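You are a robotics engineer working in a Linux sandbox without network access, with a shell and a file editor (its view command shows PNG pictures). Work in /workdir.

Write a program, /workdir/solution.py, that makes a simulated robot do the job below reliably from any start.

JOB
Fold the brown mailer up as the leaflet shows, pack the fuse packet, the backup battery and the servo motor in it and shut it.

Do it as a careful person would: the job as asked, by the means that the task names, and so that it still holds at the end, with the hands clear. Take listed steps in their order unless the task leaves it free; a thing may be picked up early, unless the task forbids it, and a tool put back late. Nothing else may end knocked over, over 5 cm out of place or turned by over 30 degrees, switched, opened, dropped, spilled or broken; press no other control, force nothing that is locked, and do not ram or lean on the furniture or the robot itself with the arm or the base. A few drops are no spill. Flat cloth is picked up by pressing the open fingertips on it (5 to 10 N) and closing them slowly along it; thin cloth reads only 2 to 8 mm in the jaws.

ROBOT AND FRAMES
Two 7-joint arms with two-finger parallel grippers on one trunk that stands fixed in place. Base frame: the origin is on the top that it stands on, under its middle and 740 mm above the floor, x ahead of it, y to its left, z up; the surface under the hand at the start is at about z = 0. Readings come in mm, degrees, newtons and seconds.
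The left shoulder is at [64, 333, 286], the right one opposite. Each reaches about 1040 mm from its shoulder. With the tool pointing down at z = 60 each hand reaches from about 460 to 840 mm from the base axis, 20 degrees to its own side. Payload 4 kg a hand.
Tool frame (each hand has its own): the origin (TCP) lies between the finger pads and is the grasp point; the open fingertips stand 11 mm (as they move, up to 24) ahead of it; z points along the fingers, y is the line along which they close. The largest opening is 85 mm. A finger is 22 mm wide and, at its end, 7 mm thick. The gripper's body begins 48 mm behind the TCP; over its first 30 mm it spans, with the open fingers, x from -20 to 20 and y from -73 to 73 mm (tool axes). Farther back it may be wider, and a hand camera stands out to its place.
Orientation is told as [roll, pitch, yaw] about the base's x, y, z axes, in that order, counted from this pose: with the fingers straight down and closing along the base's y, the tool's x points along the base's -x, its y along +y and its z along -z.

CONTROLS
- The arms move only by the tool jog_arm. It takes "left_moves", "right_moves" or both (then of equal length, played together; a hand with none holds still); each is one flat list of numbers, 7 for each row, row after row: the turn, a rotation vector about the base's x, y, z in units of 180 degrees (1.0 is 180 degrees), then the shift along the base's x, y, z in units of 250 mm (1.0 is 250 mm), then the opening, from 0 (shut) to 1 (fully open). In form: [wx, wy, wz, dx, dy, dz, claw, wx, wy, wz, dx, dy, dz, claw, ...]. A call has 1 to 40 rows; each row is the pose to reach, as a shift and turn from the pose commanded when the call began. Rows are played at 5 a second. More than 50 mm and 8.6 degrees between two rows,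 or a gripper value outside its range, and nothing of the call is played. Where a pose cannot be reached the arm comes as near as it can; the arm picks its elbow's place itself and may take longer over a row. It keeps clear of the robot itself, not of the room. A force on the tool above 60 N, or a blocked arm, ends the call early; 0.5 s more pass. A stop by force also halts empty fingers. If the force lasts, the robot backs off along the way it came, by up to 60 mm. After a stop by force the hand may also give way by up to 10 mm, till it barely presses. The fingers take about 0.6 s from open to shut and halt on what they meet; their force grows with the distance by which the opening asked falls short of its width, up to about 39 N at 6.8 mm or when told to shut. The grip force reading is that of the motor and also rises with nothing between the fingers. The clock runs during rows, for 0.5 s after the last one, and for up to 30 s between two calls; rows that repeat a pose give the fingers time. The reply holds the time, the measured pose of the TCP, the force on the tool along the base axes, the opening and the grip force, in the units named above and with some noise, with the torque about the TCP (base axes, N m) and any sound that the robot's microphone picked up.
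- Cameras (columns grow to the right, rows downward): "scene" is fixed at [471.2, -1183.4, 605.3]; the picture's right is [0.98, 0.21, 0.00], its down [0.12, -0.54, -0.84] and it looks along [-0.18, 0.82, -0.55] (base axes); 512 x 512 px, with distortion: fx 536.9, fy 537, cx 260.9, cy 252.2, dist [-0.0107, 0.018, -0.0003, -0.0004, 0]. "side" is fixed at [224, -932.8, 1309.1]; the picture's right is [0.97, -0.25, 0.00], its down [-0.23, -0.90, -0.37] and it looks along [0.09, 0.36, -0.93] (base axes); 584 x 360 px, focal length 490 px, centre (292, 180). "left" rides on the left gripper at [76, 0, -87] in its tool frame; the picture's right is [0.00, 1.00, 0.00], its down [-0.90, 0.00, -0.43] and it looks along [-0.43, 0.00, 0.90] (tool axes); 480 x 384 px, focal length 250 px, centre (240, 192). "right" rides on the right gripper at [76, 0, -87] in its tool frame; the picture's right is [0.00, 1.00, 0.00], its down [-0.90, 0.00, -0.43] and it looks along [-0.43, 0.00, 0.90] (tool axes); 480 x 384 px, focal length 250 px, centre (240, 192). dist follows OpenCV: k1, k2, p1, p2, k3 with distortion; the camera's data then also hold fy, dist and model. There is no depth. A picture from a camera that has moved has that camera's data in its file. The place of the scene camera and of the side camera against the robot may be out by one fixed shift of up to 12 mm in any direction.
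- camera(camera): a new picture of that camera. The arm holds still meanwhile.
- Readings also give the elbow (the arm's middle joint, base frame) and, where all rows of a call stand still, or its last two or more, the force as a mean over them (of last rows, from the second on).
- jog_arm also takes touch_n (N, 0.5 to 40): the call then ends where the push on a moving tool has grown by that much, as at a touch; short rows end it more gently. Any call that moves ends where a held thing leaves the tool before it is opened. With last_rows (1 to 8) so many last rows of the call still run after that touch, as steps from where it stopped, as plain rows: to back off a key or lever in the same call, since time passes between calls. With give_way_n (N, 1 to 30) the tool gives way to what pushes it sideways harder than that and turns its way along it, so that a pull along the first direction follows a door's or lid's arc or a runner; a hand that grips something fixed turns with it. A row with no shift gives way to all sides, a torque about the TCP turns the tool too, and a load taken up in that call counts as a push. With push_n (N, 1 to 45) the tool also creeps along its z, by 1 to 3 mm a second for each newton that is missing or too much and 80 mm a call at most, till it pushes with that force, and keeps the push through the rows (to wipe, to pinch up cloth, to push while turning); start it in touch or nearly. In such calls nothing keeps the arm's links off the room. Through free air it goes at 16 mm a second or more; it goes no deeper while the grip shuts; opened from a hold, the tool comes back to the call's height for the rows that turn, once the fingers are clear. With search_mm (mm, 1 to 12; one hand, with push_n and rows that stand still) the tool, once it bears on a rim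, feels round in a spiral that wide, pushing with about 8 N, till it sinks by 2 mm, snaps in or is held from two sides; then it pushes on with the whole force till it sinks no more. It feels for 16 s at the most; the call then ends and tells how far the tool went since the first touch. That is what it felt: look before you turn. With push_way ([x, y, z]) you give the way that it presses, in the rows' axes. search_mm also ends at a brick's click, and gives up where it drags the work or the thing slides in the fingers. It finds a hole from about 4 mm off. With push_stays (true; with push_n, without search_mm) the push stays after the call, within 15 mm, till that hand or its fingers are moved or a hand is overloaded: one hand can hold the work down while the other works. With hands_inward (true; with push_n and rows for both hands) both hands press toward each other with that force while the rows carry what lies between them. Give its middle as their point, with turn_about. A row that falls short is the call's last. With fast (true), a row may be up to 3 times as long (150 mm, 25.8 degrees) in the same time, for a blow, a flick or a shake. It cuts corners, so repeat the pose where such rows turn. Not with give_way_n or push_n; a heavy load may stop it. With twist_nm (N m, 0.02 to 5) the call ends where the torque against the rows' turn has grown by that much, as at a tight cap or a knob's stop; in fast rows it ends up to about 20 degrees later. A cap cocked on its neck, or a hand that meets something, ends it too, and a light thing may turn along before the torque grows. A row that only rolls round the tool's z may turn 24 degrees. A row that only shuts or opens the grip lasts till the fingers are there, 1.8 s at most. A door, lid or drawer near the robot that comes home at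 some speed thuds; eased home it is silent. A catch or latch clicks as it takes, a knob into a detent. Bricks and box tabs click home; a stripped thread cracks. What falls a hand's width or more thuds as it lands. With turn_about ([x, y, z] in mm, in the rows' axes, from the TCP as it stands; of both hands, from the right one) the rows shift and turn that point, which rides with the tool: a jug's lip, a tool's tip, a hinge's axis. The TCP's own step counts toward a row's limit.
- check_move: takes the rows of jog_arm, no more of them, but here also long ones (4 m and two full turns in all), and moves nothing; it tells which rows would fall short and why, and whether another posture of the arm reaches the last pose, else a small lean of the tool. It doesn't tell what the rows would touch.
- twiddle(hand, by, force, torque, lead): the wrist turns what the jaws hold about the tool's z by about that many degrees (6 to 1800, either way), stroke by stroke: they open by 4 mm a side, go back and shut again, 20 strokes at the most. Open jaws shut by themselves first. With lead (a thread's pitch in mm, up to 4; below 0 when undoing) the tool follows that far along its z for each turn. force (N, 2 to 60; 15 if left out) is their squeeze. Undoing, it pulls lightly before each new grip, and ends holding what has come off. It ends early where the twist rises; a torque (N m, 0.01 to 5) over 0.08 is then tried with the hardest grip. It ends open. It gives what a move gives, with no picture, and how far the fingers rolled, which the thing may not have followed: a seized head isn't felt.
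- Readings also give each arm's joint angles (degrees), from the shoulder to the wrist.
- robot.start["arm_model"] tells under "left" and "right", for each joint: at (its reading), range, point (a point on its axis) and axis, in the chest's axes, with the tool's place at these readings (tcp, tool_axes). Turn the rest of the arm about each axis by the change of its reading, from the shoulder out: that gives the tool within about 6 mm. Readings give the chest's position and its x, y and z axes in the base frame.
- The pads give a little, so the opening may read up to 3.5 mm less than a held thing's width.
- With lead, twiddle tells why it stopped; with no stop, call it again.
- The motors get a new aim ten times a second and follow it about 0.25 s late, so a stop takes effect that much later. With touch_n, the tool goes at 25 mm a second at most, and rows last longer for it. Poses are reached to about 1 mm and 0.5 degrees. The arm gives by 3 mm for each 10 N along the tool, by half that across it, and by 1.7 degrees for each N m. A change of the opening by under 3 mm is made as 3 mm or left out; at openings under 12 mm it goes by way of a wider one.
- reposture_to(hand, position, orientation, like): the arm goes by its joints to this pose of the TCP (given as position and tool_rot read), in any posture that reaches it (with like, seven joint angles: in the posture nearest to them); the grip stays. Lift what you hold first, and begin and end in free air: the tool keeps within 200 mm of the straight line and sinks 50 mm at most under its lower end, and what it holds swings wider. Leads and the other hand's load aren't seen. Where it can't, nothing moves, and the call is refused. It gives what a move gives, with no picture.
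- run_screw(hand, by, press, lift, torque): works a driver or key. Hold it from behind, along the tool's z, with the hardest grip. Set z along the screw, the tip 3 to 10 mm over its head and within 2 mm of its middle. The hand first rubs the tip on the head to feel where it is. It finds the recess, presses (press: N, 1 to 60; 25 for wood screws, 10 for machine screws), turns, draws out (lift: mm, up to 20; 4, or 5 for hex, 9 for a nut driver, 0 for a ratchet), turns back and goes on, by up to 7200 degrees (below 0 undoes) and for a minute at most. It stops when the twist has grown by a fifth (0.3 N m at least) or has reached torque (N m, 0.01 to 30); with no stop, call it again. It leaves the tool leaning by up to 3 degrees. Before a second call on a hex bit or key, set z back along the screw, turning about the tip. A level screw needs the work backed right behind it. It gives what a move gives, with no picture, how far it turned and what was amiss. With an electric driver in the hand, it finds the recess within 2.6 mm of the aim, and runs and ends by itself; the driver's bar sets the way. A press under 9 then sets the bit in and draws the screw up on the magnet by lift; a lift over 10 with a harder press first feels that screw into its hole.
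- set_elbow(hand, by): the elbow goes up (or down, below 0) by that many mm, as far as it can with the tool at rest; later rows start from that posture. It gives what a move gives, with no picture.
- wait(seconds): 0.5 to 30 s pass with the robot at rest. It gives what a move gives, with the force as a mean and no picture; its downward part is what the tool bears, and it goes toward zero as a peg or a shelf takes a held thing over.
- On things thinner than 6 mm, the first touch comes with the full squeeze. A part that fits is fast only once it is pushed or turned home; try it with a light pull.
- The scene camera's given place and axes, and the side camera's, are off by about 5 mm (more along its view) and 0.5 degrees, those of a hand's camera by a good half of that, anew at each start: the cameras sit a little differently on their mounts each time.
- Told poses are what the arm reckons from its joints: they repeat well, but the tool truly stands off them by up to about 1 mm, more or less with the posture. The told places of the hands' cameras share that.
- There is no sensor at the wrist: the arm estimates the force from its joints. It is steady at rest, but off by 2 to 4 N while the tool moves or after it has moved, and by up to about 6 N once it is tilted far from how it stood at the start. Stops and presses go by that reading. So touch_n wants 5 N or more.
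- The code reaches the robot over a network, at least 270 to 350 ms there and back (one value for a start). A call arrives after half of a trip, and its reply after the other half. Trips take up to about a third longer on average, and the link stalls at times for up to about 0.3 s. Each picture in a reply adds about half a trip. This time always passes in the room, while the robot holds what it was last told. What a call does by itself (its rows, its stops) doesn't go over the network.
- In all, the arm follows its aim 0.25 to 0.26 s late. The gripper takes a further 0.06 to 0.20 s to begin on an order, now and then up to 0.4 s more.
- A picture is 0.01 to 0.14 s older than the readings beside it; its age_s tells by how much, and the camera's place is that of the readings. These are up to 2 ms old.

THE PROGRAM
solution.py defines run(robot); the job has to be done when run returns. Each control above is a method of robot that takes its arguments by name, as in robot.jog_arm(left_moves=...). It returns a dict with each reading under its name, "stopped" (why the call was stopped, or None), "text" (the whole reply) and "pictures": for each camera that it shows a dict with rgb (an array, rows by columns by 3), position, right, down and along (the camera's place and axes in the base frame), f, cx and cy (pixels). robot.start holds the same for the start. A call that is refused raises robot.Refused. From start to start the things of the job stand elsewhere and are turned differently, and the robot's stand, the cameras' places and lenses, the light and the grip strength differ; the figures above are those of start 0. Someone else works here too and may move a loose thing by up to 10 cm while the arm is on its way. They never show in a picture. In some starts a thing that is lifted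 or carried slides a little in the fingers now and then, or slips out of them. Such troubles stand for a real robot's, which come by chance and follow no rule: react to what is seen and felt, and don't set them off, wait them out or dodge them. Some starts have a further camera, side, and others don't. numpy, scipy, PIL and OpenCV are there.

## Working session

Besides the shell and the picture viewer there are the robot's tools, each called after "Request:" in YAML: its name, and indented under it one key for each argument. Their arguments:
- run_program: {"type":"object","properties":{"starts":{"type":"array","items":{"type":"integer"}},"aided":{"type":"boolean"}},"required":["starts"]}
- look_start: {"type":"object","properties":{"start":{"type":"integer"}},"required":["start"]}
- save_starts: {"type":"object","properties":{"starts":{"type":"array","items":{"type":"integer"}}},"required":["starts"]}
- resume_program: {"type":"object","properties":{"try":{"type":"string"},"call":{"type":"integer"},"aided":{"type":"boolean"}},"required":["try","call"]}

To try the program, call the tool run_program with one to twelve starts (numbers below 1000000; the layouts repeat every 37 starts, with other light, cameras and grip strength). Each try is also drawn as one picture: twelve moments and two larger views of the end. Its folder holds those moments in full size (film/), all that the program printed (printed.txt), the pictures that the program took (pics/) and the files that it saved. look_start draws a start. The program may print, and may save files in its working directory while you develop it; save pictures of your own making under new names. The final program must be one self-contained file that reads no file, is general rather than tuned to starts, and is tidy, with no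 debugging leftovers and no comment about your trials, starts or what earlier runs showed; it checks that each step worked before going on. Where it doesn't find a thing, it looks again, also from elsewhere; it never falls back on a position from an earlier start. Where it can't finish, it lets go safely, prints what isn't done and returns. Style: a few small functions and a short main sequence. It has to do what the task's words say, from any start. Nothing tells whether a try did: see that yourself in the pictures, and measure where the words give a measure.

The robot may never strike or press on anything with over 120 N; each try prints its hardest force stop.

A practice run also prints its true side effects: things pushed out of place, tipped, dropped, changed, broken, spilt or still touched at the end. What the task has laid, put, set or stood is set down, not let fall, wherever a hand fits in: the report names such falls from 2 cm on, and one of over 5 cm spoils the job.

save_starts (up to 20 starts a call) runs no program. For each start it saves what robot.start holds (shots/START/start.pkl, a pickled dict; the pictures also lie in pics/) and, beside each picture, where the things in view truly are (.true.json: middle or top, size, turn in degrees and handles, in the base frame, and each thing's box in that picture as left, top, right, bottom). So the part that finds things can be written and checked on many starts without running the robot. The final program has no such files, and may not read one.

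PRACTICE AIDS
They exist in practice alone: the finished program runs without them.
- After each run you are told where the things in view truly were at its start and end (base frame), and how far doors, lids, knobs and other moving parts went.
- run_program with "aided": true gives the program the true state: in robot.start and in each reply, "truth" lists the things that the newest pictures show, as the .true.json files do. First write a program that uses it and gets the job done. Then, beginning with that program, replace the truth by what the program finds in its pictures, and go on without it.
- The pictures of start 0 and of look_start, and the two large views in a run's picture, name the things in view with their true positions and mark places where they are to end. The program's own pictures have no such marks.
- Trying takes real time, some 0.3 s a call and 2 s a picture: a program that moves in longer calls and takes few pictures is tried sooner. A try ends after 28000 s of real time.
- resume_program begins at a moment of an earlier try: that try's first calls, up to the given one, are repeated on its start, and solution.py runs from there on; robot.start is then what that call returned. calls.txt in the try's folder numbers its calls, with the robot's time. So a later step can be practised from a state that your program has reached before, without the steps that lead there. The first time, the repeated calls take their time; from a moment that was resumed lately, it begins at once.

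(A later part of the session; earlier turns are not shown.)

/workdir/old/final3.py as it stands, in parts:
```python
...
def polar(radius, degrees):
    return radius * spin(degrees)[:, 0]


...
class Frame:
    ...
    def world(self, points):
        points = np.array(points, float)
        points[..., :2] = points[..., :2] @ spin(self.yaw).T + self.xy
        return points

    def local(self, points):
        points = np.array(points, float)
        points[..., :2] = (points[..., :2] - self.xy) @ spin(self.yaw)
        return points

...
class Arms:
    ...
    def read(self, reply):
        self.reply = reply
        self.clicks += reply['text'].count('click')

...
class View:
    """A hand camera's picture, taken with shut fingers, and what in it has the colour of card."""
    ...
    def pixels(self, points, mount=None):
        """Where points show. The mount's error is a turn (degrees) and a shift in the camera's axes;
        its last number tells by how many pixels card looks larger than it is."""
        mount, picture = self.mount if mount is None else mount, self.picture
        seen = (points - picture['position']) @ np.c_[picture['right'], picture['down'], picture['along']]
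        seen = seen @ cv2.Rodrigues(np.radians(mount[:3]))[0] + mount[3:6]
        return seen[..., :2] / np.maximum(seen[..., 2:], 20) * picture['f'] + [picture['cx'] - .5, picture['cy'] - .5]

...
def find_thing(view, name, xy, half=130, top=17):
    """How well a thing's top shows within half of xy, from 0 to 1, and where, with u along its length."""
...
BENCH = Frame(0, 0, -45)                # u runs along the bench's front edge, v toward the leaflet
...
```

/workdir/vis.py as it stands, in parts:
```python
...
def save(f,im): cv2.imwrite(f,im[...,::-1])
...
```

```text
truly, at the end (base frame, mm): brown mailer middle [416.0, -301.0, 2.0], turned -51.0 degrees; fuse packet middle [381.0, -259.0, 12.0], turned 39.0 degrees; backup battery middle [450.0, -341.0, 12.0], turned -141.0 degrees; servo motor middle [407.0, -306.0, 12.0], turned 39.0 degrees; pink cloth middle [146.0, -24.0, 17.0], its own corners [[87.0, -79.0, 1.0], [165.0, -61.0, 1.0], [229.0, 74.0, 1.0], [116.0, 59.0, 6.0]], 26% lying open; brown mailer right wall top middle [476.0, -375.0, 65.0], turned to 83.3 degrees (shut 90.0, open 0.0); brown mailer right front ear middle [451.0, -396.0, 32.0], turned to 89.5 degrees (shut 90.0, open 0.0); brown mailer right lid wing middle [471.0, -368.0, 39.0], turned to 92.7 degrees (shut 90.0, open 0.0); brown mailer right inner wall middle [474.0, -372.0, 34.0], turned to 96.0 degrees (shut 90.0, open 0.0); brown mailer lid middle [416.0, -301.0, 62.0], turned to 91.1 degrees (shut 90.0, open 0.0); brown mailer right outer wall middle [478.0, -378.0, 33.0], turned to 89.6 degrees (shut 90.0, open 0.0); brown mailer front wall middle [371.0, -338.0, 33.0], turned to 89.2 degrees (shut 90.0, open 0.0); brown mailer tuck flap middle [373.0, -336.0, 32.0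], turned to 88.4 degrees (shut 90.0, open 0.0); brown mailer left wall top middle [356.0, -228.0, 64.0], turned to 92.5 degrees (shut 90.0, open 0.0); blue cloth middle [-11.0, -152.0, 23.0], its own corners [[-11.0, -145.0, 1.0], [40.0, -192.0, 1.0], [78.0, -187.0, 3.0], [-72.0, -102.0, 16.0]], 18% lying open; brown mailer left outer wall middle [354.0, -225.0, 33.0], turned to 89.6 degrees (shut 90.0, open 0.0)
truly, parts that move: brown mailer right inner wall turns from 90 (shut) to 0 (open) degrees: 0 at the start, 0 to 126.3 on the way, 96 at the end; brown mailer right wall top turns from 90 (shut) to 0 (open) degrees: 0 at the start, -0.7 to 84.7 on the way, 83.3 at the end; brown mailer right outer wall turns from 90 (shut) to 0 (open) degrees: -0 at the start, -0.5 to 90.5 on the way, 89.6 at the end; brown mailer right back ear turns from 90 (shut) to 0 (open) degrees: 0 at the start, -36.9 to 147.3 on the way, 89.5 at the end; brown mailer right front ear turns from 90 (shut) to 0 (open) degrees: -0 at the start, -23.1 to 151.1 on the way, 89.5 at the end; brown mailer right lid wing turns from 90 (shut) to 0 (open) degrees: 0 at the start, -1.1 to 170 on the way, 92.7 at the end; brown mailer back wall turns from 90 (shut) to 0 (open) degrees: -0 at the start, -0.1 to 150.4 on the way, 91.2 at the end; brown mailer front wall turns from 90 (shut) to 0 (open) degrees: 0 at the start, 0 to 144.8 on the way, 89.2 at the end

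start 134: the program ran to its end; ended at 777 s after 309 calls; force stops 0; side effects: none; picture: runs/108_start134/film.png
truly, at the start (base frame, mm): brown mailer middle [223.0, -398.0, 2.0], turned -44.0 degrees; fuse packet middle [377.0, -708.0, 9.0], turned 135.0 degrees; brown mailer inside top [226.0, -395.0, 3.0], turned -44.0 degrees; backup battery middle [550.0, -539.0, 9.0], turned 103.0 degrees; servo motor middle [444.0, -617.0, 9.0], turned 150.0 degrees; leaflet middle [597.0, -165.0, 133.0], turned -52.0 degrees; brown mailer right inner wall middle [366.0, -537.0, 2.0], turned to 0.0 degrees (shut 90.0, open 0.0); brown mailer right wall top middle [341.0, -513.0, 2.0], turned to 0.0 degrees (shut 90.0, open 0.0); brown mailer right outer wall middle [316.0, -489.0, 2.0], turned to -0.0 degrees (shut 90.0, open 0.0); brown mailer right back ear middle [371.0, -419.0, 2.0], turned to 0.0 degrees (shut 90.0, open 0.0); brown mailer right front ear middle [248.0, -545.0, 2.0], turned to -0.0 degrees (shut 90.0, open 0.0); brown mailer right lid wing middle [426.0, -348.0, 2.0], turned to 0.0 degrees (shut 90.0, open 0.0); brown mailer back wall middle [286.0, -334.0, 2.0], turned to -0.0 degrees (shut 90.0, open 0.0); brown mailer front wall middle [161.0, -461.0, 2.0], turned to 0.0 degrees (shut 90.0, open 0.0); brown mailer lid middle [346.0, -272.0, 2.0], turned to -0.0 degrees (shut 90.0, open 0.0); brown mailer tuck flap middle [405.0, -212.0, 2.0], turned to -0.0 degrees (shut 90.0, open 0.0)
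truly, at the end (base frame, mm): brown mailer middle [410.0, -302.0, 2.0], turned -50.0 degrees; fuse packet middle [375.0, -262.0, 12.0], turned 40.0 degrees; brown mailer inside top [413.0, -299.0, 3.0], turned -50.0 degrees; backup battery middle [443.0, -342.0, 12.0], turned 41.0 degrees; servo motor middle [402.0, -307.0, 12.0], turned 41.0 degrees; pink cloth middle [146.0, -24.0, 17.0], its own corners [[87.0, -79.0, 1.0], [165.0, -61.0, 1.0], [229.0, 74.0, 1.0], [116.0, 59.0, 6.0]], 26% lying open; brown mailer right wall top middle [471.0, -375.0, 64.0], turned to 92.4 degrees (shut 90.0, open 0.0); brown mailer right front ear middle [447.0, -396.0, 32.0], turned to 89.5 degrees (shut 90.0, open 0.0); brown mailer right lid wing middle [466.0, -367.0, 39.0], turned to 94.2 degrees (shut 90.0, open 0.0); brown mailer lid middle [410.0, -302.0, 62.0], turned to 91.2 degrees (shut 90.0, open 0.0); brown mailer right outer wall middle [474.0, -377.0, 33.0], turned to 89.6 degrees (shut 90.0, open 0.0); brown mailer right inner wall middle [469.0, -372.0, 33.0], turned to 87.0 degrees (shut 90.0, open 0.0); brown mailer front wall middle [366.0, -339.0, 33.0], turned to 89.2 degrees (shut 90.0, open 0.0); brown mailer tuck flap middle [368.0, -337.0, 32.0], turned to 88.4 degrees (shut 90.0, open 0.0); brown mailer left wall top middle [349.0, -229.0, 64.0], turned to 91.9 degrees (shut 90.0, open 0.0); brown mailer right back ear middle [495.0, -354.0, 31.0], turned to 89.5 degrees (shut 90.0, open 0.0)
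truly, parts that move: brown mailer right inner wall turns from 90 (shut) to 0 (open) degrees: 0 at the start, 0 to 129 on the way, 87 at the end; brown mailer right wall top turns from 90 (shut) to 0 (open) degrees: 0 at the start, -0.2 to 94.9 on the way, 92.4 at the end; brown mailer right outer wall turns from 90 (shut) to 0 (open) degrees: -0 at the start, -0 to 90.4 on the way, 89.6 at the end; brown mailer right back ear turns from 90 (shut) to 0 (open) degrees: 0 at the start, -45.9 to 147.7 on the way, 89.5 at the end; brown mailer right front ear turns from 90 (shut) to 0 (open) degrees: -0 at the start, -18 to 149.4 on the way, 89.5 at the end; brown mailer right lid wing turns from 90 (shut) to 0 (open) degrees: 0 at the start, -0.6 to 171.8 on the way, 94.2 at the end; brown mailer back wall turns from 90 (shut) to 0 (open) degrees: -0 at the start, -0 to 152.7 on the way, 91.2 at the end; brown mailer front wall turns from 90 (shut) to 0 (open) degrees: 0 at the start, 0 to 142.9 on the way, 89.2 at the end

start 135: the program ran to its end; ended at 785 s after 317 calls; force stops 0; side effects: none; picture: runs/108_start135/film.png
truly, at the start (base frame, mm): brown mailer middle [335.0, -355.0, 2.0], turned 25.0 degrees; fuse packet middle [433.0, -535.0, 9.0], turned -170.0 degrees; brown mailer inside top [333.0, -351.0, 3.0], turned 25.0 degrees; backup battery middle [580.0, -426.0, 9.0], turned 51.0 degrees; servo motor middle [335.0, -578.0, 9.0], turned 94.0 degrees; brown mailer front wall middle [373.0, -435.0, 2.0], turned to 0.0 degrees (shut 90.0, open 0.0); brown mailer right front ear middle [481.0, -382.0, 2.0], turned to -0.0 degrees (shut 90.0, open 0.0); brown mailer left front ear middle [264.0, -486.0, 2.0], turned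 to -0.0 degrees (shut 90.0, open 0.0); brown mailer right lid wing middle [358.0, -147.0, 2.0], turned to 0.0 degrees (shut 90.0, open 0.0); brown mailer right outer wall middle [452.0, -299.0, 2.0], turned to -0.0 degrees (shut 90.0, open 0.0); brown mailer right wall top middle [484.0, -284.0, 2.0], turned to 0.0 degrees (shut 90.0, open 0.0); brown mailer tuck flap middle [223.0, -120.0, 2.0], turned to -0.0 degrees (shut 90.0, open 0.0); brown mailer left outer wall middle [218.0, -411.0, 2.0], turned to -0.0 degrees (shut 90.0, open 0.0); brown mailer right inner wall middle [515.0, -269.0, 2.0], turned to 0.0 degrees (shut 90.0, open 0.0); pink cloth middle [146.0, -24.0, 17.0], its own corners [[87.0, -79.0, 1.0], [165.0, -61.0, 1.0], [229.0, 74.0, 1.0], [116.0, 59.0, 6.0]], 26% lying open; leaflet middle [623.0, -156.0, 133.0], turned -44.0 degrees
truly, at the end (base frame, mm): brown mailer middle [417.0, -298.0, 2.0], turned -50.0 degrees; fuse packet middle [384.0, -258.0, 12.0], turned -139.0 degrees; backup battery middle [454.0, -339.0, 12.0], turned 39.0 degrees; servo motor middle [409.0, -303.0, 12.0], turned 39.0 degrees; pink cloth middle [146.0, -24.0, 17.0], its own corners [[87.0, -79.0, 1.0], [165.0, -61.0, 1.0], [229.0, 74.0, 1.0], [116.0, 59.0, 6.0]], 26% lying open; brown mailer right wall top middle [479.0, -371.0, 65.0], turned to 85.4 degrees (shut 90.0, open 0.0); brown mailer right lid wing middle [472.0, -362.0, 39.0], turned to 96.1 degrees (shut 90.0, open 0.0); brown mailer lid middle [418.0, -297.0, 62.0], turned to 91.1 degrees (shut 90.0, open 0.0); brown mailer right outer wall middle [481.0, -373.0, 33.0], turned to 89.6 degrees (shut 90.0, open 0.0); brown mailer front wall middle [373.0, -335.0, 33.0], turned to 89.2 degrees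 (shut 90.0, open 0.0); brown mailer tuck flap middle [375.0, -333.0, 32.0], turned to 88.4 degrees (shut 90.0, open 0.0); brown mailer left wall top middle [356.0, -225.0, 64.0], turned to 92.8 degrees (shut 90.0, open 0.0); blue cloth middle [-11.0, -152.0, 23.0], its own corners [[-11.0, -145.0, 1.0], [40.0, -192.0, 1.0], [78.0, -187.0, 3.0], [-72.0, -102.0, 16.0]], 18% lying open; brown mailer left outer wall middle [354.0, -222.0, 33.0], turned to 89.6 degrees (shut 90.0, open 0.0); brown mailer left front ear middle [332.0, -245.0, 32.0], turned to 89.5 degrees (shut 90.0, open 0.0); brown mailer left inner wall middle [359.0, -228.0, 33.0], turned to 86.6 degrees (shut 90.0, open 0.0)
truly, parts that move: brown mailer front wall turns from 90 (shut) to 0 (open) degrees: 0 at the start, 0 to 147.4 on the way, 89.2 at the end; brown mailer right front ear turns from 90 (shut) to 0 (open) degrees: -0 at the start, -29.2 to 149 on the way, 89.5 at the end; brown mailer left front ear turns from 90 (shut) to 0 (open) degrees: -0 at the start, -29.2 to 151.8 on the way, 89.5 at the end; brown mailer right lid wing turns from 90 (shut) to 0 (open) degrees: 0 at the start, -0.9 to 172 on the way, 96.1 at the end; brown mailer right outer wall turns from 90 (shut) to 0 (open) degrees: -0 at the start, -0 to 90.4 on the way, 89.6 at the end; brown mailer right wall top turns from 90 (shut) to 0 (open) degrees: 0 at the start, -0.4 to 87 on the way, 85.4 at the end; brown mailer tuck flap turns from 90 (shut) to 0 (open) degrees: -0 at the start, -0 to 115.6 on the way, 88.4 at the end; brown mailer left outer wall turns from 90 (shut) to 0 (open) degrees: -0 at the start, -0.1 to 90.5 on the way, 89.6 at the end

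start 136: the program ran to its end; ended at 734 s after 305 calls; force stops 0; side effects: none; picture: runs/108_start136/film.png
truly, at the start (base frame, mm): brown mailer middle [328.0, -403.0, 2.0], turned 15.0 degrees; fuse packet middle [600.0, -482.0, 9.0], turned 75.0 degrees; brown mailer inside top [327.0, -399.0, 3.0], turned 15.0 degrees; backup battery middle [395.0, -634.0, 9.0], turned -154.0 degrees; servo motor middle [509.0, -589.0, 9.0], turned 8.0 degrees; brown mailer tuck flap middle [260.0, -152.0, 2.0], turned to -0.0 degrees (shut 90.0, open 0.0); brown mailer right lid wing middle [388.0, -203.0, 2.0], turned to 0.0 degrees (shut 90.0, open 0.0); leaflet middle [604.0, -170.0, 133.0], turned -50.0 degrees; brown mailer front wall middle [352.0, -489.0, 2.0], turned to 0.0 degrees (shut 90.0, open 0.0); brown mailer left front ear middle [235.0, -519.0, 2.0], turned to -0.0 degrees (shut 90.0, open 0.0); pink cloth middle [146.0, -24.0, 17.0], its own corners [[87.0, -79.0, 1.0], [165.0, -61.0, 1.0], [229.0, 74.0, 1.0], [116.0, 59.0, 6.0]], 26% lying open; brown mailer lid middle [282.0, -233.0, 2.0], turned to -0.0 degrees (shut 90.0, open 0.0); brown mailer right front ear middle [468.0, -456.0, 2.0], turned to -0.0 degrees (shut 90.0, open 0.0); brown mailer left outer wall middle [203.0, -437.0, 2.0], turned to -0.0 degrees (shut 90.0, open 0.0); brown mailer right outer wall middle [454.0, -369.0, 2.0], turned to -0.0 degrees (shut 90.0, open 0.0); brown mailer left wall top middle [169.0, -446.0, 2.0], turned to -0.0 degrees (shut 90.0, open 0.0)
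truly, at the end (base frame, mm): brown mailer middle [414.0, -302.0, 2.0], turned -50.0 degrees; fuse packet middle [377.0, -261.0, 12.0], turned 40.0 degrees; brown mailer inside top [417.0, -300.0, 3.0], turned -50.0 degrees; backup battery middle [447.0, -343.0, 12.0], turned -141.0 degrees; servo motor middle [405.0, -306.0, 12.0], turned 39.0 degrees; pink cloth middle [146.0, -24.0, 17.0], its own corners [[87.0, -79.0, 1.0], [165.0, -61.0, 1.0], [229.0, 74.0, 1.0], [116.0, 59.0, 6.0]], 26% lying open; brown mailer right wall top middle [475.0, -375.0, 65.0], turned to 87.7 degrees (shut 90.0, open 0.0); brown mailer right front ear middle [450.0, -396.0, 32.0], turned to 89.5 degrees (shut 90.0, open 0.0); brown mailer right lid wing middle [469.0, -368.0, 39.0], turned to 93.5 degrees (shut 90.0, open 0.0); brown mailer lid middle [414.0, -302.0, 62.0], turned to 91.1 degrees (shut 90.0, open 0.0); brown mailer right outer wall middle [477.0, -378.0, 33.0], turned to 89.6 degrees (shut 90.0, open 0.0); brown mailer right inner wall middle [472.0, -372.0, 34.0], turned to 91.7 degrees (shut 90.0, open 0.0); brown mailer front wall middle [369.0, -339.0, 33.0], turned to 89.2 degrees (shut 90.0, open 0.0); brown mailer tuck flap middle [372.0, -337.0, 32.0], turned to 88.4 degrees (shut 90.0, open 0.0); brown mailer left wall top middle [353.0, -229.0, 64.0], turned to 91.3 degrees (shut 90.0, open 0.0); brown mailer right back ear middle [499.0, -355.0, 31.0], turned to 89.5 degrees (shut 90.0, open 0.0)
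truly, parts that move: brown mailer tuck flap turns from 90 (shut) to 0 (open) degrees: -0 at the start, -0 to 126.9 on the way, 88.4 at the end; brown mailer right lid wing turns from 90 (shut) to 0 (open) degrees: 0 at the start, -0.5 to 169.6 on the way, 93.5 at the end; brown mailer front wall turns from 90 (shut) to 0 (open) degrees: 0 at the start, 0 to 148.5 on the way, 89.2 at the end; brown mailer left front ear turns from 90 (shut) to 0 (open) degrees: -0 at the start, -34 to 148.1 on the way, 89.6 at the end; brown mailer lid turns from 90 (shut) to 0 (open) degrees: -0 at the start, -12.3 to 91.2 on the way, 91.1 at the end; brown mailer right front ear turns from 90 (shut) to 0 (open) degrees: -0 at the start, -34 to 151.8 on the way, 89.5 at the end; brown mailer left outer wall turns from 90 (shut) to 0 (open) degrees: -0 at the start, -0.1 to 90.5 on the way, 90 at the end; brown mailer right outer wall turns from 90 (shut) to 0 (open) degrees: -0 at the start, -0 to 90.5 on the way, 89.6 at the end

start 137: the program ran to its end; ended at 774 s after 321 calls; force stops 0; side effects: none; picture: runs/108_start137/film.png
truly, at the start (base frame, mm): brown mailer middle [321.0, -451.0, 2.0], turned -46.0 degrees; fuse packet middle [606.0, -467.0, 9.0], turned 72.0 degrees; brown mailer inside top [324.0, -448.0, 3.0], turned -46.0 degrees; backup battery middle [405.0, -712.0, 9.0], turned 104.0 degrees; servo motor middle [560.0, -530.0, 9.0], turned 127.0 degrees; brown mailer right inner wall middle [459.0, -595.0, 2.0], turned to 0.0 degrees (shut 90.0, open 0.0); brown mailer right wall top middle [435.0, -570.0, 2.0], turned to 0.0 degrees (shut 90.0, open 0.0); brown mailer right outer wall middle [411.0, -545.0, 2.0],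 turned to -0.0 degrees (shut 90.0, open 0.0); brown mailer right front ear middle [341.0, -598.0, 2.0], turned to -0.0 degrees (shut 90.0, open 0.0); brown mailer right back ear middle [468.0, -477.0, 2.0], turned to 0.0 degrees (shut 90.0, open 0.0); pink cloth middle [146.0, -24.0, 17.0], its own corners [[87.0, -79.0, 1.0], [165.0, -61.0, 1.0], [229.0, 74.0, 1.0], [116.0, 59.0, 6.0]], 26% lying open; brown mailer front wall middle [257.0, -512.0, 2.0], turned to 0.0 degrees (shut 90.0, open 0.0); brown mailer left lid wing middle [373.0, -249.0, 2.0], turned to 0.0 degrees (shut 90.0, open 0.0); leaflet middle [627.0, -189.0, 133.0], turned -50.0 degrees; brown mailer back wall middle [386.0, -389.0, 2.0], turned to -0.0 degrees (shut 90.0, open 0.0); brown mailer right lid wing middle [526.0, -408.0, 2.0], turned to 0.0 degrees (shut 90.0, open 0.0)
truly, at the end (base frame, mm): brown mailer middle [407.0, -303.0, 2.0], turned -49.0 degrees; fuse packet middle [371.0, -264.0, 12.0], turned 41.0 degrees; brown mailer inside top [410.0, -300.0, 3.0], turned -49.0 degrees; backup battery middle [444.0, -343.0, 12.0], turned 41.0 degrees; servo motor middle [399.0, -309.0, 12.0], turned 42.0 degrees; pink cloth middle [146.0, -24.0, 17.0], its own corners [[87.0, -79.0, 1.0], [165.0, -61.0, 1.0], [229.0, 74.0, 1.0], [116.0, 59.0, 6.0]], 26% lying open; brown mailer right wall top middle [470.0, -374.0, 65.0], turned to 88.0 degrees (shut 90.0, open 0.0); brown mailer right front ear middle [445.0, -396.0, 32.0], turned to 89.5 degrees (shut 90.0, open 0.0); brown mailer right lid wing middle [464.0, -366.0, 39.0], turned to 94.5 degrees (shut 90.0, open 0.0); brown mailer lid middle [407.0, -303.0, 62.0], turned to 91.2 degrees (shut 90.0, open 0.0); brown mailer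 right outer wall middle [472.0, -377.0, 33.0], turned to 89.6 degrees (shut 90.0, open 0.0); brown mailer right inner wall middle [467.0, -372.0, 34.0], turned to 91.3 degrees (shut 90.0, open 0.0); brown mailer front wall middle [363.0, -341.0, 33.0], turned to 89.2 degrees (shut 90.0, open 0.0); brown mailer tuck flap middle [366.0, -339.0, 32.0], turned to 88.4 degrees (shut 90.0, open 0.0); brown mailer left wall top middle [344.0, -231.0, 65.0], turned to 86.1 degrees (shut 90.0, open 0.0); brown mailer right back ear middle [493.0, -354.0, 31.0], turned to 89.5 degrees (shut 90.0, open 0.0)
truly, parts that move: brown mailer right inner wall turns from 90 (shut) to 0 (open) degrees: 0 at the start, 0 to 127.3 on the way, 91.3 at the end; brown mailer right wall top turns from 90 (shut) to 0 (open) degrees: 0 at the start, 0 to 90.4 on the way, 88 at the end; brown mailer right outer wall turns from 90 (shut) to 0 (open) degrees: -0 at the start, -0 to 90.4 on the way, 89.6 at the end; brown mailer right front ear turns from 90 (shut) to 0 (open) degrees: -0 at the start, -14.9 to 148 on the way, 89.5 at the end; brown mailer right back ear turns from 90 (shut) to 0 (open) degrees: 0 at the start, -37.7 to 146.7 on the way, 89.5 at the end; brown mailer front wall turns from 90 (shut) to 0 (open) degrees: 0 at the start, 0 to 142.1 on the way, 89.2 at the end; brown mailer left lid wing turns from 90 (shut) to 0 (open) degrees: 0 at the start, -9.2 to 171.9 on the way, 97.5 at the end; brown mailer back wall turns from 90 (shut) to 0 (open) degrees: -0 at the start, -0 to 150.6 on the way, 91.2 at the end

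start 144: the program ran to its end; ended at 671 s after 274 calls; force stops 0; side effects: none; picture: runs/108_start144/film.png
truly, at the start (base frame, mm): brown mailer middle [318.0, -444.0, 2.0], turned -69.0 degrees; fuse packet middle [503.0, -657.0, 9.0], turned -113.0 degrees; brown mailer inside top [322.0, -442.0, 3.0], turned -69.0 degrees; backup battery middle [641.0, -555.0, 9.0], turned -105.0 degrees; servo motor middle [449.0, -722.0, 9.0], turned 118.0 degrees; leaflet middle [607.0, -165.0, 133.0], turned -42.0 degrees; brown mailer right inner wall middle [388.0, -630.0, 2.0], turned to 0.0 degrees (shut 90.0, open 0.0); brown mailer right wall top middle [376.0, -598.0, 2.0], turned to 0.0 degrees (shut 90.0, open 0.0); brown mailer right outer wall middle [364.0, -565.0, 2.0], turned to -0.0 degrees (shut 90.0, open 0.0); brown mailer right back ear middle [443.0, -526.0, 2.0], turned to 0.0 degrees (shut 90.0, open 0.0); brown mailer right front ear middle [278.0, -587.0, 2.0], turned to -0.0 degrees (shut 90.0, open 0.0); brown mailer right lid wing middle [523.0, -485.0, 2.0], turned to 0.0 degrees (shut 90.0, open 0.0); brown mailer back wall middle [402.0, -412.0, 2.0], turned to -0.0 degrees (shut 90.0, open 0.0); brown mailer front wall middle [235.0, -475.0, 2.0], turned to 0.0 degrees (shut 90.0, open 0.0); brown mailer left lid wing middle [445.0, -278.0, 2.0], turned to 0.0 degrees (shut 90.0, open 0.0); brown mailer lid middle [484.0, -382.0, 2.0], turned to -0.0 degrees (shut 90.0, open 0.0)
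truly, at the end (base frame, mm): brown mailer middle [415.0, -299.0, 2.0], turned -50.0 degrees; fuse packet middle [379.0, -260.0, 12.0], turned -141.0 degrees; brown mailer inside top [418.0, -297.0, 3.0], turned -50.0 degrees; backup battery middle [450.0, -339.0, 12.0], turned -141.0 degrees; servo motor middle [407.0, -303.0, 12.0], turned 40.0 degrees; pink cloth middle [181.0, -59.0, 17.0], its own corners [[122.0, -114.0, 1.0], [200.0, -96.0, 1.0], [264.0, 38.0, 1.0], [152.0, 24.0, 6.0]], 26% lying open; brown mailer right wall top middle [477.0, -372.0, 65.0], turned to 87.1 degrees (shut 90.0, open 0.0); brown mailer right front ear middle [452.0, -393.0, 32.0], turned to 89.5 degrees (shut 90.0, open 0.0); brown mailer right lid wing middle [471.0, -364.0, 39.0], turned to 93.1 degrees (shut 90.0, open 0.0); brown mailer lid middle [416.0, -299.0, 62.0], turned to 91.1 degrees (shut 90.0, open 0.0); brown mailer right outer wall middle [479.0, -374.0, 33.0], turned to 89.6 degrees (shut 90.0, open 0.0); brown mailer right inner wall middle [474.0, -369.0, 34.0], turned to 92.2 degrees (shut 90.0, open 0.0); brown mailer front wall middle [371.0, -336.0, 33.0], turned to 89.2 degrees (shut 90.0, open 0.0); brown mailer tuck flap middle [373.0, -334.0, 32.0], turned to 88.4 degrees (shut 90.0, open 0.0); brown mailer left wall top middle [354.0, -226.0, 65.0], turned to 86.4 degrees (shut 90.0, open 0.0); blue cloth middle [24.0, -187.0, 23.0], its own corners [[24.0, -181.0, 1.0], [75.0, -227.0, 1.0], [113.0, -222.0, 3.0], [-37.0, -138.0, 16.0]], 18% lying open
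truly, parts that move: brown mailer right inner wall turns from 90 (shut) to 0 (open) degrees: 0 at the start, 0 to 125.5 on the way, 92.2 at the end; brown mailer right wall top turns from 90 (shut) to 0 (open) degrees: 0 at the start, 0 to 88.8 on the way, 87.1 at the end; brown mailer right outer wall turns from 90 (shut) to 0 (open) degrees: -0 at the start, -0 to 90.4 on the way, 89.6 at the end; brown mailer right back ear turns from 90 (shut) to 0 (open) degrees: 0 at the start, -31.7 to 144.4 on the way, 89.5 at the end; brown mailer right front ear turns from 90 (shut) to 0 (open) degrees: -0 at the start, -9.6 to 150.8 on the way, 89.5 at the end; brown mailer right lid wing turns from 90 (shut) to 0 (open) degrees: 0 at the start, -0.8 to 168.6 on the way, 93.1 at the end; brown mailer back wall turns from 90 (shut) to 0 (open) degrees: -0 at the start, -0 to 149.1 on the way, 91.2 at the end; brown mailer front wall turns from 90 (shut) to 0 (open) degrees: 0 at the start, 0 to 139.6 on the way, 89.2 at the end

start 175: the program ran to its end; ended at 832 s after 341 calls; force stops 0; side effects: none; picture: runs/108_start175/film.png
truly, at the start (base frame, mm): brown mailer middle [250.0, -416.0, 2.0], turned -73.0 degrees; fuse packet middle [515.0, -578.0, 9.0], turned -169.0 degrees; brown mailer inside top [254.0, -415.0, 3.0], turned -73.0 degrees; backup battery middle [602.0, -464.0, 9.0], turned 107.0 degrees; servo motor middle [431.0, -663.0, 9.0], turned -110.0 degrees; leaflet middle [625.0, -197.0, 133.0], turned -47.0 degrees; brown mailer right back ear middle [369.0, -506.0, 2.0], turned to 0.0 degrees (shut 90.0, open 0.0); brown mailer right lid wing middle [451.0, -470.0, 2.0], turned to 0.0 degrees (shut 90.0,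 open 0.0); brown mailer right inner wall middle [309.0, -607.0, 2.0], turned to 0.0 degrees (shut 90.0, open 0.0); brown mailer right wall top middle [298.0, -574.0, 2.0], turned to 0.0 degrees (shut 90.0, open 0.0); brown mailer right outer wall middle [288.0, -541.0, 2.0], turned to -0.0 degrees (shut 90.0, open 0.0); brown mailer left lid wing middle [386.0, -259.0, 2.0], turned to 0.0 degrees (shut 90.0, open 0.0); brown mailer tuck flap middle [499.0, -340.0, 2.0], turned to -0.0 degrees (shut 90.0, open 0.0); brown mailer lid middle [419.0, -364.0, 2.0], turned to -0.0 degrees (shut 90.0, open 0.0); model arm forearm middle [820.0, -670.0, 213.0], turned to -0.0 degrees (shut -15.0, open 95.0); brown mailer back wall middle [335.0, -390.0, 2.0], turned to -0.0 degrees (shut 90.0, open 0.0)
truly, at the end (base frame, mm): brown mailer middle [408.0, -305.0, 2.0], turned -47.0 degrees; fuse packet middle [370.0, -266.0, 12.0], turned -136.0 degrees; brown mailer inside top [411.0, -303.0, 3.0], turned -47.0 degrees; backup battery middle [444.0, -343.0, 12.0], turned 42.0 degrees; servo motor middle [416.0, -300.0, 12.0], turned -139.0 degrees; pink cloth middle [146.0, -24.0, 17.0], its own corners [[87.0, -79.0, 1.0], [165.0, -61.0, 1.0], [229.0, 74.0, 1.0], [116.0, 59.0, 6.0]], 26% lying open; brown mailer right wall top middle [473.0, -375.0, 64.0], turned to 92.3 degrees (shut 90.0, open 0.0); brown mailer right front ear middle [449.0, -397.0, 32.0], turned to 89.5 degrees (shut 90.0, open 0.0); brown mailer right lid wing middle [467.0, -368.0, 39.0], turned to 92.7 degrees (shut 90.0, open 0.0); brown mailer lid middle [408.0, -305.0, 62.0], turned to 91.1 degrees (shut 90.0, open 0.0); brown mailer front wall middle [366.0, -345.0, 33.0], turned to 89.2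 degrees (shut 90.0, open 0.0); brown mailer right outer wall middle [475.0, -378.0, 33.0], turned to 89.6 degrees (shut 90.0, open 0.0); brown mailer right inner wall middle [470.0, -372.0, 33.0], turned to 87.0 degrees (shut 90.0, open 0.0); brown mailer tuck flap middle [368.0, -343.0, 32.0], turned to 88.5 degrees (shut 90.0, open 0.0); brown mailer left wall top middle [343.0, -236.0, 65.0], turned to 89.0 degrees (shut 90.0, open 0.0); brown mailer right back ear middle [496.0, -354.0, 31.0], turned to 89.5 degrees (shut 90.0, open 0.0)
truly, parts that move: brown mailer right back ear turns from 90 (shut) to 0 (open) degrees: 0 at the start, -42.3 to 147.1 on the way, 89.5 at the end; brown mailer right lid wing turns from 90 (shut) to 0 (open) degrees: 0 at the start, -0.3 to 168.9 on the way, 92.7 at the end; brown mailer right inner wall turns from 90 (shut) to 0 (open) degrees: 0 at the start, 0 to 129 on the way, 87 at the end; brown mailer right wall top turns from 90 (shut) to 0 (open) degrees: 0 at the start, 0 to 94.9 on the way, 92.3 at the end; brown mailer right outer wall turns from 90 (shut) to 0 (open) degrees: -0 at the start, -0 to 90.4 on the way, 89.6 at the end; brown mailer left lid wing turns from 90 (shut) to 0 (open) degrees: 0 at the start, -15 to 166.7 on the way, 94.8 at the end; brown mailer tuck flap turns from 90 (shut) to 0 (open) degrees: -0 at the start, -0 to 126.2 on the way, 88.5 at the end; brown mailer lid turns from 90 (shut) to 0 (open) degrees: -0 at the start, -8.9 to 91.2 on the way, 91.1 at the end
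```

```bash
cd /workdir && ls runs/108_start131/pics | grep png | tr '\n' ' '; echo; sed -n '1,3p' runs/108_start131/calls.txt | cut -c1-200; grep -n camera runs/108_start131/calls.txt | tail -45 | cut -c1-60 | tr '\n' ';'
```

```text
000_left.png 000_right.png 000_scene.png 000_side.png 006_right.png 009_right.png 012_right.png 015_right.png 027_right.png 039_right.png 041_left.png 044_right.png 051_right.png 070_right.png 072_right.png 081_right.png 107_right.png 109_right.png 117_right.png 128_right.png 130_right.png 142_left.png 145_right.png 157_right.png 160_right.png 164_right.png 190_right.png 192_right.png 200_right.png 205_left.png 230_right.png 232_right.png 234_right.png 244_right.png 246_right.png 248_right.png 256_right.png 258_right.png 260_right.png 262_right.png 264_right.png 283_right.png 285_right.png 287_right.png 289_right.png 291_right.png 293_right.png 311_right.png 313_right.png 315_right.png 317_right.png 320_right.png 322_right.png 339_right.png 341_right.png 344_right.png 346_right.png 348_right.png 350_right.png 368_right.png 370_right.png 372_right.png 374_right.png 376_right.png 378_right.png 
1 4.8 s jog_arm
2 6.2 s reposture_to
3 7.6 s reposture_to
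101:101 248.4 s camera;111:111 279.5 s camera;114:114 284.8 s camera;124:124 317.8 s camera;127:127 323.1 s camera;131:131 329.5 s camera;154:154 390.0 s camera;156:156 391.9 s camera;163:163 406.5 s camera;167:167 418.1 s camera;190:190 480.9 s camera;192:192 482.7 s camera;194:194 486.7 s camera;203:203 506.2 s camera;205:205 508.8 s camera;207:207 512.3 s camera;214:214 522.2 s camera;216:216 526.7 s camera;218:218 532.0 s camera;220:220 537.3 s camera;222:222 542.1 s camera;239:239 578.9 s camera;241:241 582.4 s camera;243:243 586.9 s camera;245:245 592.2 s camera;247:247 597.5 s camera;249:249 602.2 s camera;266:266 625.0 s camera;268:268 628.6 s camera;270:270 633.1 s camera;272:272 638.3 s camera;274:274 643.6 s camera;276:276 648.3 s camera;293:293 670.7 s camera;295:295 674.3 s camera;297:297 678.7 s camera;299:299 683.9 s camera;301:301 689.2 s camera;303:303 693.9 s camera;320:320 716.3 s camera;322:322 720.5 s camera;324:324 725.2 s camera;326:326 731.2 s camera;328:328 736.5 s camera;330:330 741.2 s camera;
```

View /workdir/runs/108_start131/film.png

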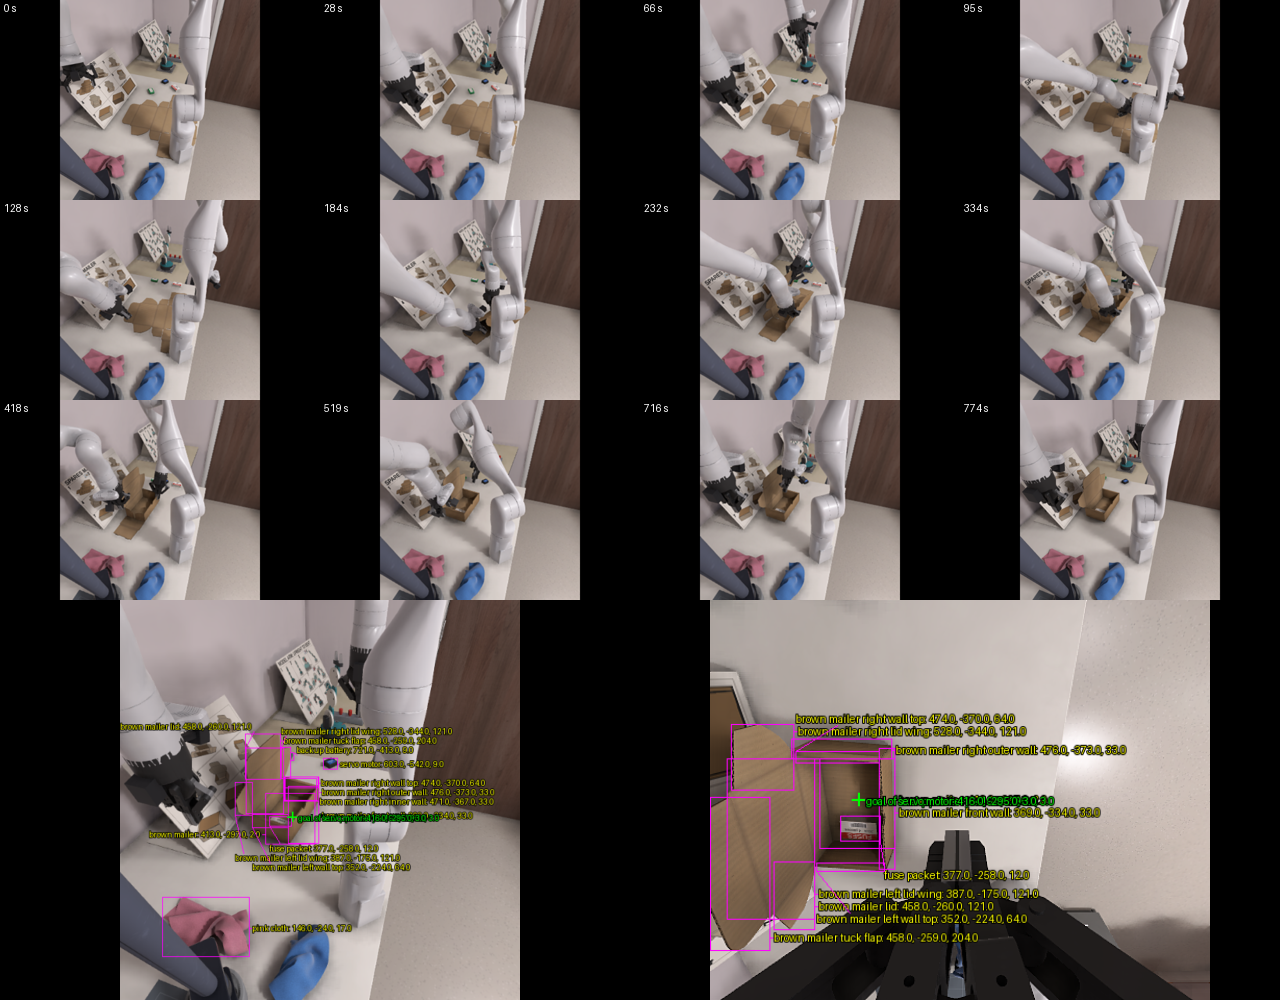

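```bash
cd /workdir && python3 - <<'EOF'
from PIL import Image, ImageDraw
names=['015','027','039','246','248','256','258','260','262','264','283','285']
sheet=Image.new('RGB',(4*400,3*320))
for i,n in enumerate(names):
    im=Image.open(f'runs/108_start131/pics/{n}_right.png').convert('RGB').resize((400,320)); ImageDraw.Draw(im).text((4,4),n,fill='red'); sheet.paste(im,(i%4*400,i//4*320))
sheet.save('look131.png')
EOF
sed -n '200,242p' runs/108_start131/calls.txt | cut -c1-160
```

```text
200 502.6 s jog_arm
201 504.4 s jog_arm
202 505.9 s jog_arm
203 506.2 s camera
204 508.4 s jog_arm
205 508.8 s camera
206 512.0 s jog_arm
207 512.3 s camera
208 514.5 s jog_arm
209 516.6 s jog_arm
210 518.0 s jog_arm
211 519.3 s jog_arm
212 520.5 s jog_arm
213 521.8 s jog_arm
214 522.2 s camera
215 526.4 s jog_arm
216 526.7 s camera
217 531.6 s jog_arm
218 532.0 s camera
219 536.9 s jog_arm
220 537.3 s camera
221 541.7 s jog_arm
222 542.1 s camera
223 544.1 s jog_arm
224 545.1 s jog_arm
225 546.6 s jog_arm
226 548.3 s jog_arm
227 549.3 s jog_arm
228 550.6 s jog_arm
229 551.9 s jog_arm
230 555.5 s jog_arm
231 556.6 s jog_arm
232 557.7 s jog_arm
233 558.8 s jog_arm
234 559.8 s jog_arm
235 561.1 s jog_arm
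236 571.4 s reposture_to
237 574.8 s reposture_to
238 578.5 s jog_arm
239 578.9 s camera
240 582.0 s jog_arm
241 582.4 s camera
242 586.5 s jog_arm
```

View /workdir/look131.png

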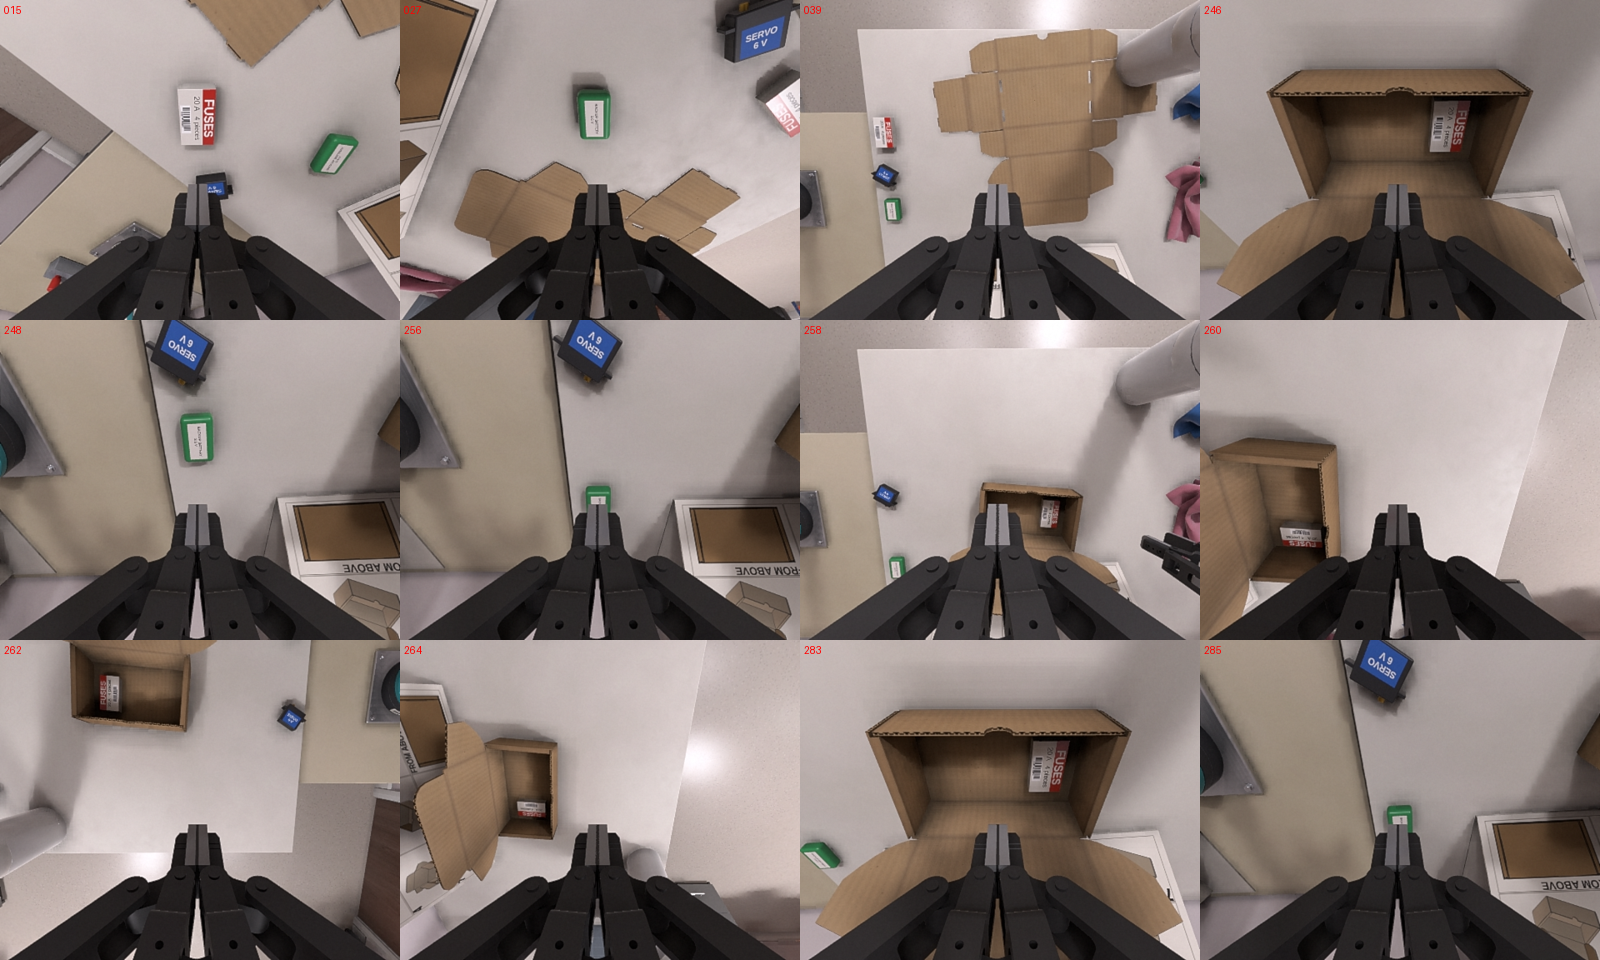

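```bash
cd /workdir && grep -n "def find_thing" -A22 sight.py | head -30; grep -n "def locate" -A32 steps.py; cat runs/108_start131/pics/258_right.json | head -c 600; echo; nproc
```

```text
218:def find_thing(view, name, xy, half=130, top=17):
219-    """How well a thing's top shows within half of xy, from 0 to 1, and where, with u along its length."""
220-    step = half / 130
221-    r, g, b = np.moveaxis(np.log(view.rgb), -1, 0)
222-    colours = {'red': ramp(r - 2 * g + b, .06, .22) * ramp(r - b, 0, .1), 'green': ramp(g - np.maximum(r, b), .05, .25),
223-               'blue': ramp(b - r, .25, .6) * ramp(b - g, .1, .25), 'dark': ramp(g, -.1, -.7),
224-               'black': ramp(b, -.6, -1), 'card': view.card}
225-    seen = view.clear * ramp(view.rgb.max(axis=2), .08, .14)
226-    plans = {colour: view.plan(colours[colour] * seen, xy, half, top, step) for colour, *_ in LOOKS[name]}
227-    size, best = int(42 / step), (0, None)
228-    for yaw in range(0, 360, 3):
229-        grid = Frame(0, 0, yaw).local(np.mgrid[-size:size + 1, -size:size + 1].T * step)
230-        patterns = dict.fromkeys(plans, 0)
231-        for colour, weight, extent, middle in LOOKS[name]:
232-            inside = ramp(abs(grid - middle) - np.divide(extent, 2), step / 2, -step / 2).prod(axis=2)
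233-            patterns[colour] = patterns[colour] + weight * np.float32(inside)
234-        match = sum(cv2.matchTemplate(plans[colour], patterns[colour], cv2.TM_CCORR) for colour in plans)
235-        _, score, _, at = cv2.minMaxLoc(match / sum(p[p > 0].sum() for p in patterns.values()))
236-        if score > best[0]:
237-            best = score, Frame(*(xy + (np.add(at, size)) * step - half), yaw)
238-    return best
194:def locate(arms, name, views=()):
195-    """Where a thing lies: by the views, else by new ones from the lookouts."""
196-    for pose in (None, *LOOKOUTS[::-1], raised(LOOKOUTS[1], 160)):
197-        if pose is not None:
198-            views = [arms.view('right', at_least(arms.aim['right'], 300), at_least(pose, 300), pose)]
199-        score, place = max((find_thing(view, name, BENCH.world([640, -30]), 300) for view in views),
200-                           key=lambda found: found[0], default=(0, None))
201-        note(arms, 'locate', place, name=name, score=score)  # dev
202-        if score > .5:
203-            return place
204-    raise Unfinished(f'the {name} was not found')
205-
206-
207-def thing_grip(place, z, gap):
208-    """The jaws across a thing's width, with the camera turned away from the leaflet."""
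209-    heading = BENCH.yaw - 50 + wrap(place.yaw - BENCH.yaw + 50, 180)
210-    return Frame(*place.xy, heading + 90).pose((0, 0, z), (0, -12), FRONT, gap / 85)
211-
212-
213-def sight(arms, name, place):
214-    """Brings the right hand over a thing, and follows it if it has been moved."""
215-    for _ in range(5):
216-        view = arms.view('right', thing_grip(place, 120, 0))
217-        score, seen = find_thing(view, name, place.xy)
218-        note(arms, 'sight', seen, view=view, name=name, score=score)  # dev
219-        if score > .45 and np.linalg.norm(seen.xy - place.xy) < 30:
220-            return seen
221-        place = seen if score > .45 else locate(arms, name)
222-    raise Unfinished(f'the {name} was not found')
223-
224-
225-def holds(arms, name):
226-    return abs(arms.gap('right') - THINGS[name][1]) < 7.5
{"position": [344.2, -451.3, 456.6], "right": [-0.7022, 0.712, -0.0018], "down": [0.6998, 0.6907, 0.182], "along": [0.1309, 0.1265, -0.9833], "f": 250.5, "cx": 240.0, "cy": 192.0, "age_s": 0.035}
2
```

```bash
cd /workdir && cat > fp.py <<'EOF'
import sys, glob, json, re, time, importlib.util
import numpy as np, cv2
from PIL import Image
src = open('old/final3.py').read().replace('step = half / 130', 'step = min(half / 130, 2.3)')
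S = type(sys)('S'); exec(src, S.__dict__)
def load(f):
    p = json.load(open(f[:-4] + '.json')); p = {k: np.array(v) if isinstance(v, list) else v for k, v in p.items()}
    p['rgb'] = np.array(Image.open(f).convert('RGB')); return S.View(p, np.zeros(7))
C = S.BENCH.world([700, 0])
for d in sorted(glob.glob('runs/108_start*') + glob.glob('runs/107_start*'))[::int(sys.argv[1])]:
    fs = sorted(glob.glob(d + '/pics/*_right.png'))[1:4]
    views = [load(f) for f in fs]; out = []
    for name in S.THINGS:
        t = time.time()
        old = max((S.find_thing(v, name, S.BENCH.world([640, -30]), 300) for v in views), key=lambda x: x[0])
        new = max((S.find_thing(v, name, C, 400) for v in views), key=lambda x: x[0])
        worst = (0, None)
        for f in fs:
            v = load(f)
            ring = np.array([np.r_[old[1].xy + S.polar(42, a), z] for a in range(0, 360, 30) for z in (0, 20)])
            cv2.fillConvexPoly(v.clear, cv2.convexHull(np.int32(v.pixels(ring))), 0)
            worst = max(worst, S.find_thing(v, name, C, 400), key=lambda x: x[0])
        out.append('%s %.2f>%.2f d%.0f fp %.2f@%s' % (name[:4], old[0], new[0], np.linalg.norm(old[1].xy - new[1].xy), worst[0], S.BENCH.local(worst[1].xy).round().astype(int) if worst[1] else ''))
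    print(d[-3:], ' | '.join(out), flush=True)
v = load('runs/108_start131/pics/258_right.png'); t = time.time(); s, p = S.find_thing(v, 'backup battery', C, 400); print(s, p.xy, time.time() - t)
v = load('runs/108_start131/pics/246_right.png'); s, p = S.find_thing(v, 'backup battery', C, 400); print(s, p and p.xy)
EOF
timeout 560 python3 fp.py 2
```

```text
117 fuse 0.71>0.69 d23 fp 0.18@[ 754 -197] | back 0.56>0.56 d2 fp 0.00@[1017   64] | serv 0.80>0.80 d2 fp 0.23@[1009  124]
119 fuse 0.73>0.74 d1 fp 0.19@[715  31] | back 0.74>0.74 d2 fp 0.00@ | serv 0.70>0.71 d2 fp 0.23@[1050 -157]
125 fuse 0.64>0.67 d1 fp 0.17@[ 687 -201] | back 0.82>0.80 d2 fp 0.00@ | serv 0.83>0.82 d2 fp 0.23@[1004  109]
138 fuse 0.65>0.66 d1 fp 0.18@[ 741 -154] | back 0.70>0.66 d2 fp 0.00@[1004  109] | serv 0.79>0.80 d2 fp 0.24@[1009   91]
159 fuse 0.66>0.68 d1 fp 0.31@[240  47] | back 0.69>0.64 d2 fp 0.00@ | serv 0.81>0.83 d2 fp 0.23@[349  46]
161 fuse 0.67>0.66 d2 fp 0.19@[ 786 -148] | back 0.75>0.73 d1 fp 0.00@ | serv 0.79>0.79 d2 fp 0.23@[1009  117]
128 fuse 0.68>0.69 d1 fp 0.15@[715  70] | back 0.64>0.66 d2 fp 0.00@ | serv 0.81>0.82 d2 fp 0.23@[1048 -159]
130 fuse 0.69>0.68 d2 fp 0.18@[744  18] | back 0.78>0.77 d1 fp 0.00@ | serv 0.70>0.71 d1 fp 0.23@[1007   96]
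132 fuse 0.74>0.73 d1 fp 0.18@[713 124] | back 0.71>0.70 d1 fp 0.00@ | serv 0.65>0.65 d2 fp 0.23@[1043 -151]
134 fuse 0.72>0.74 d2 fp 0.19@[ 721 -144] | back 0.80>0.81 d1 fp 0.00@ | serv 0.60>0.60 d2 fp 0.23@[1043 -164]
136 fuse 0.69>0.68 d1 fp 0.19@[ 731 -128] | back 0.63>0.60 d2 fp 0.00@ | serv 0.78>0.78 d2 fp 0.24@[1001  109]
144 fuse 0.71>0.72 d1 fp 0.38@[238  39] | back 0.60>0.63 d1 fp 0.00@ | serv 0.70>0.70 d1 fp 0.23@[1058 -149]
0.25611138343811035 [ 718.27474683 -421.17474683] 0.24973464012145996
0.07062536478042603 [ 660.77474683 -467.17474683]
```

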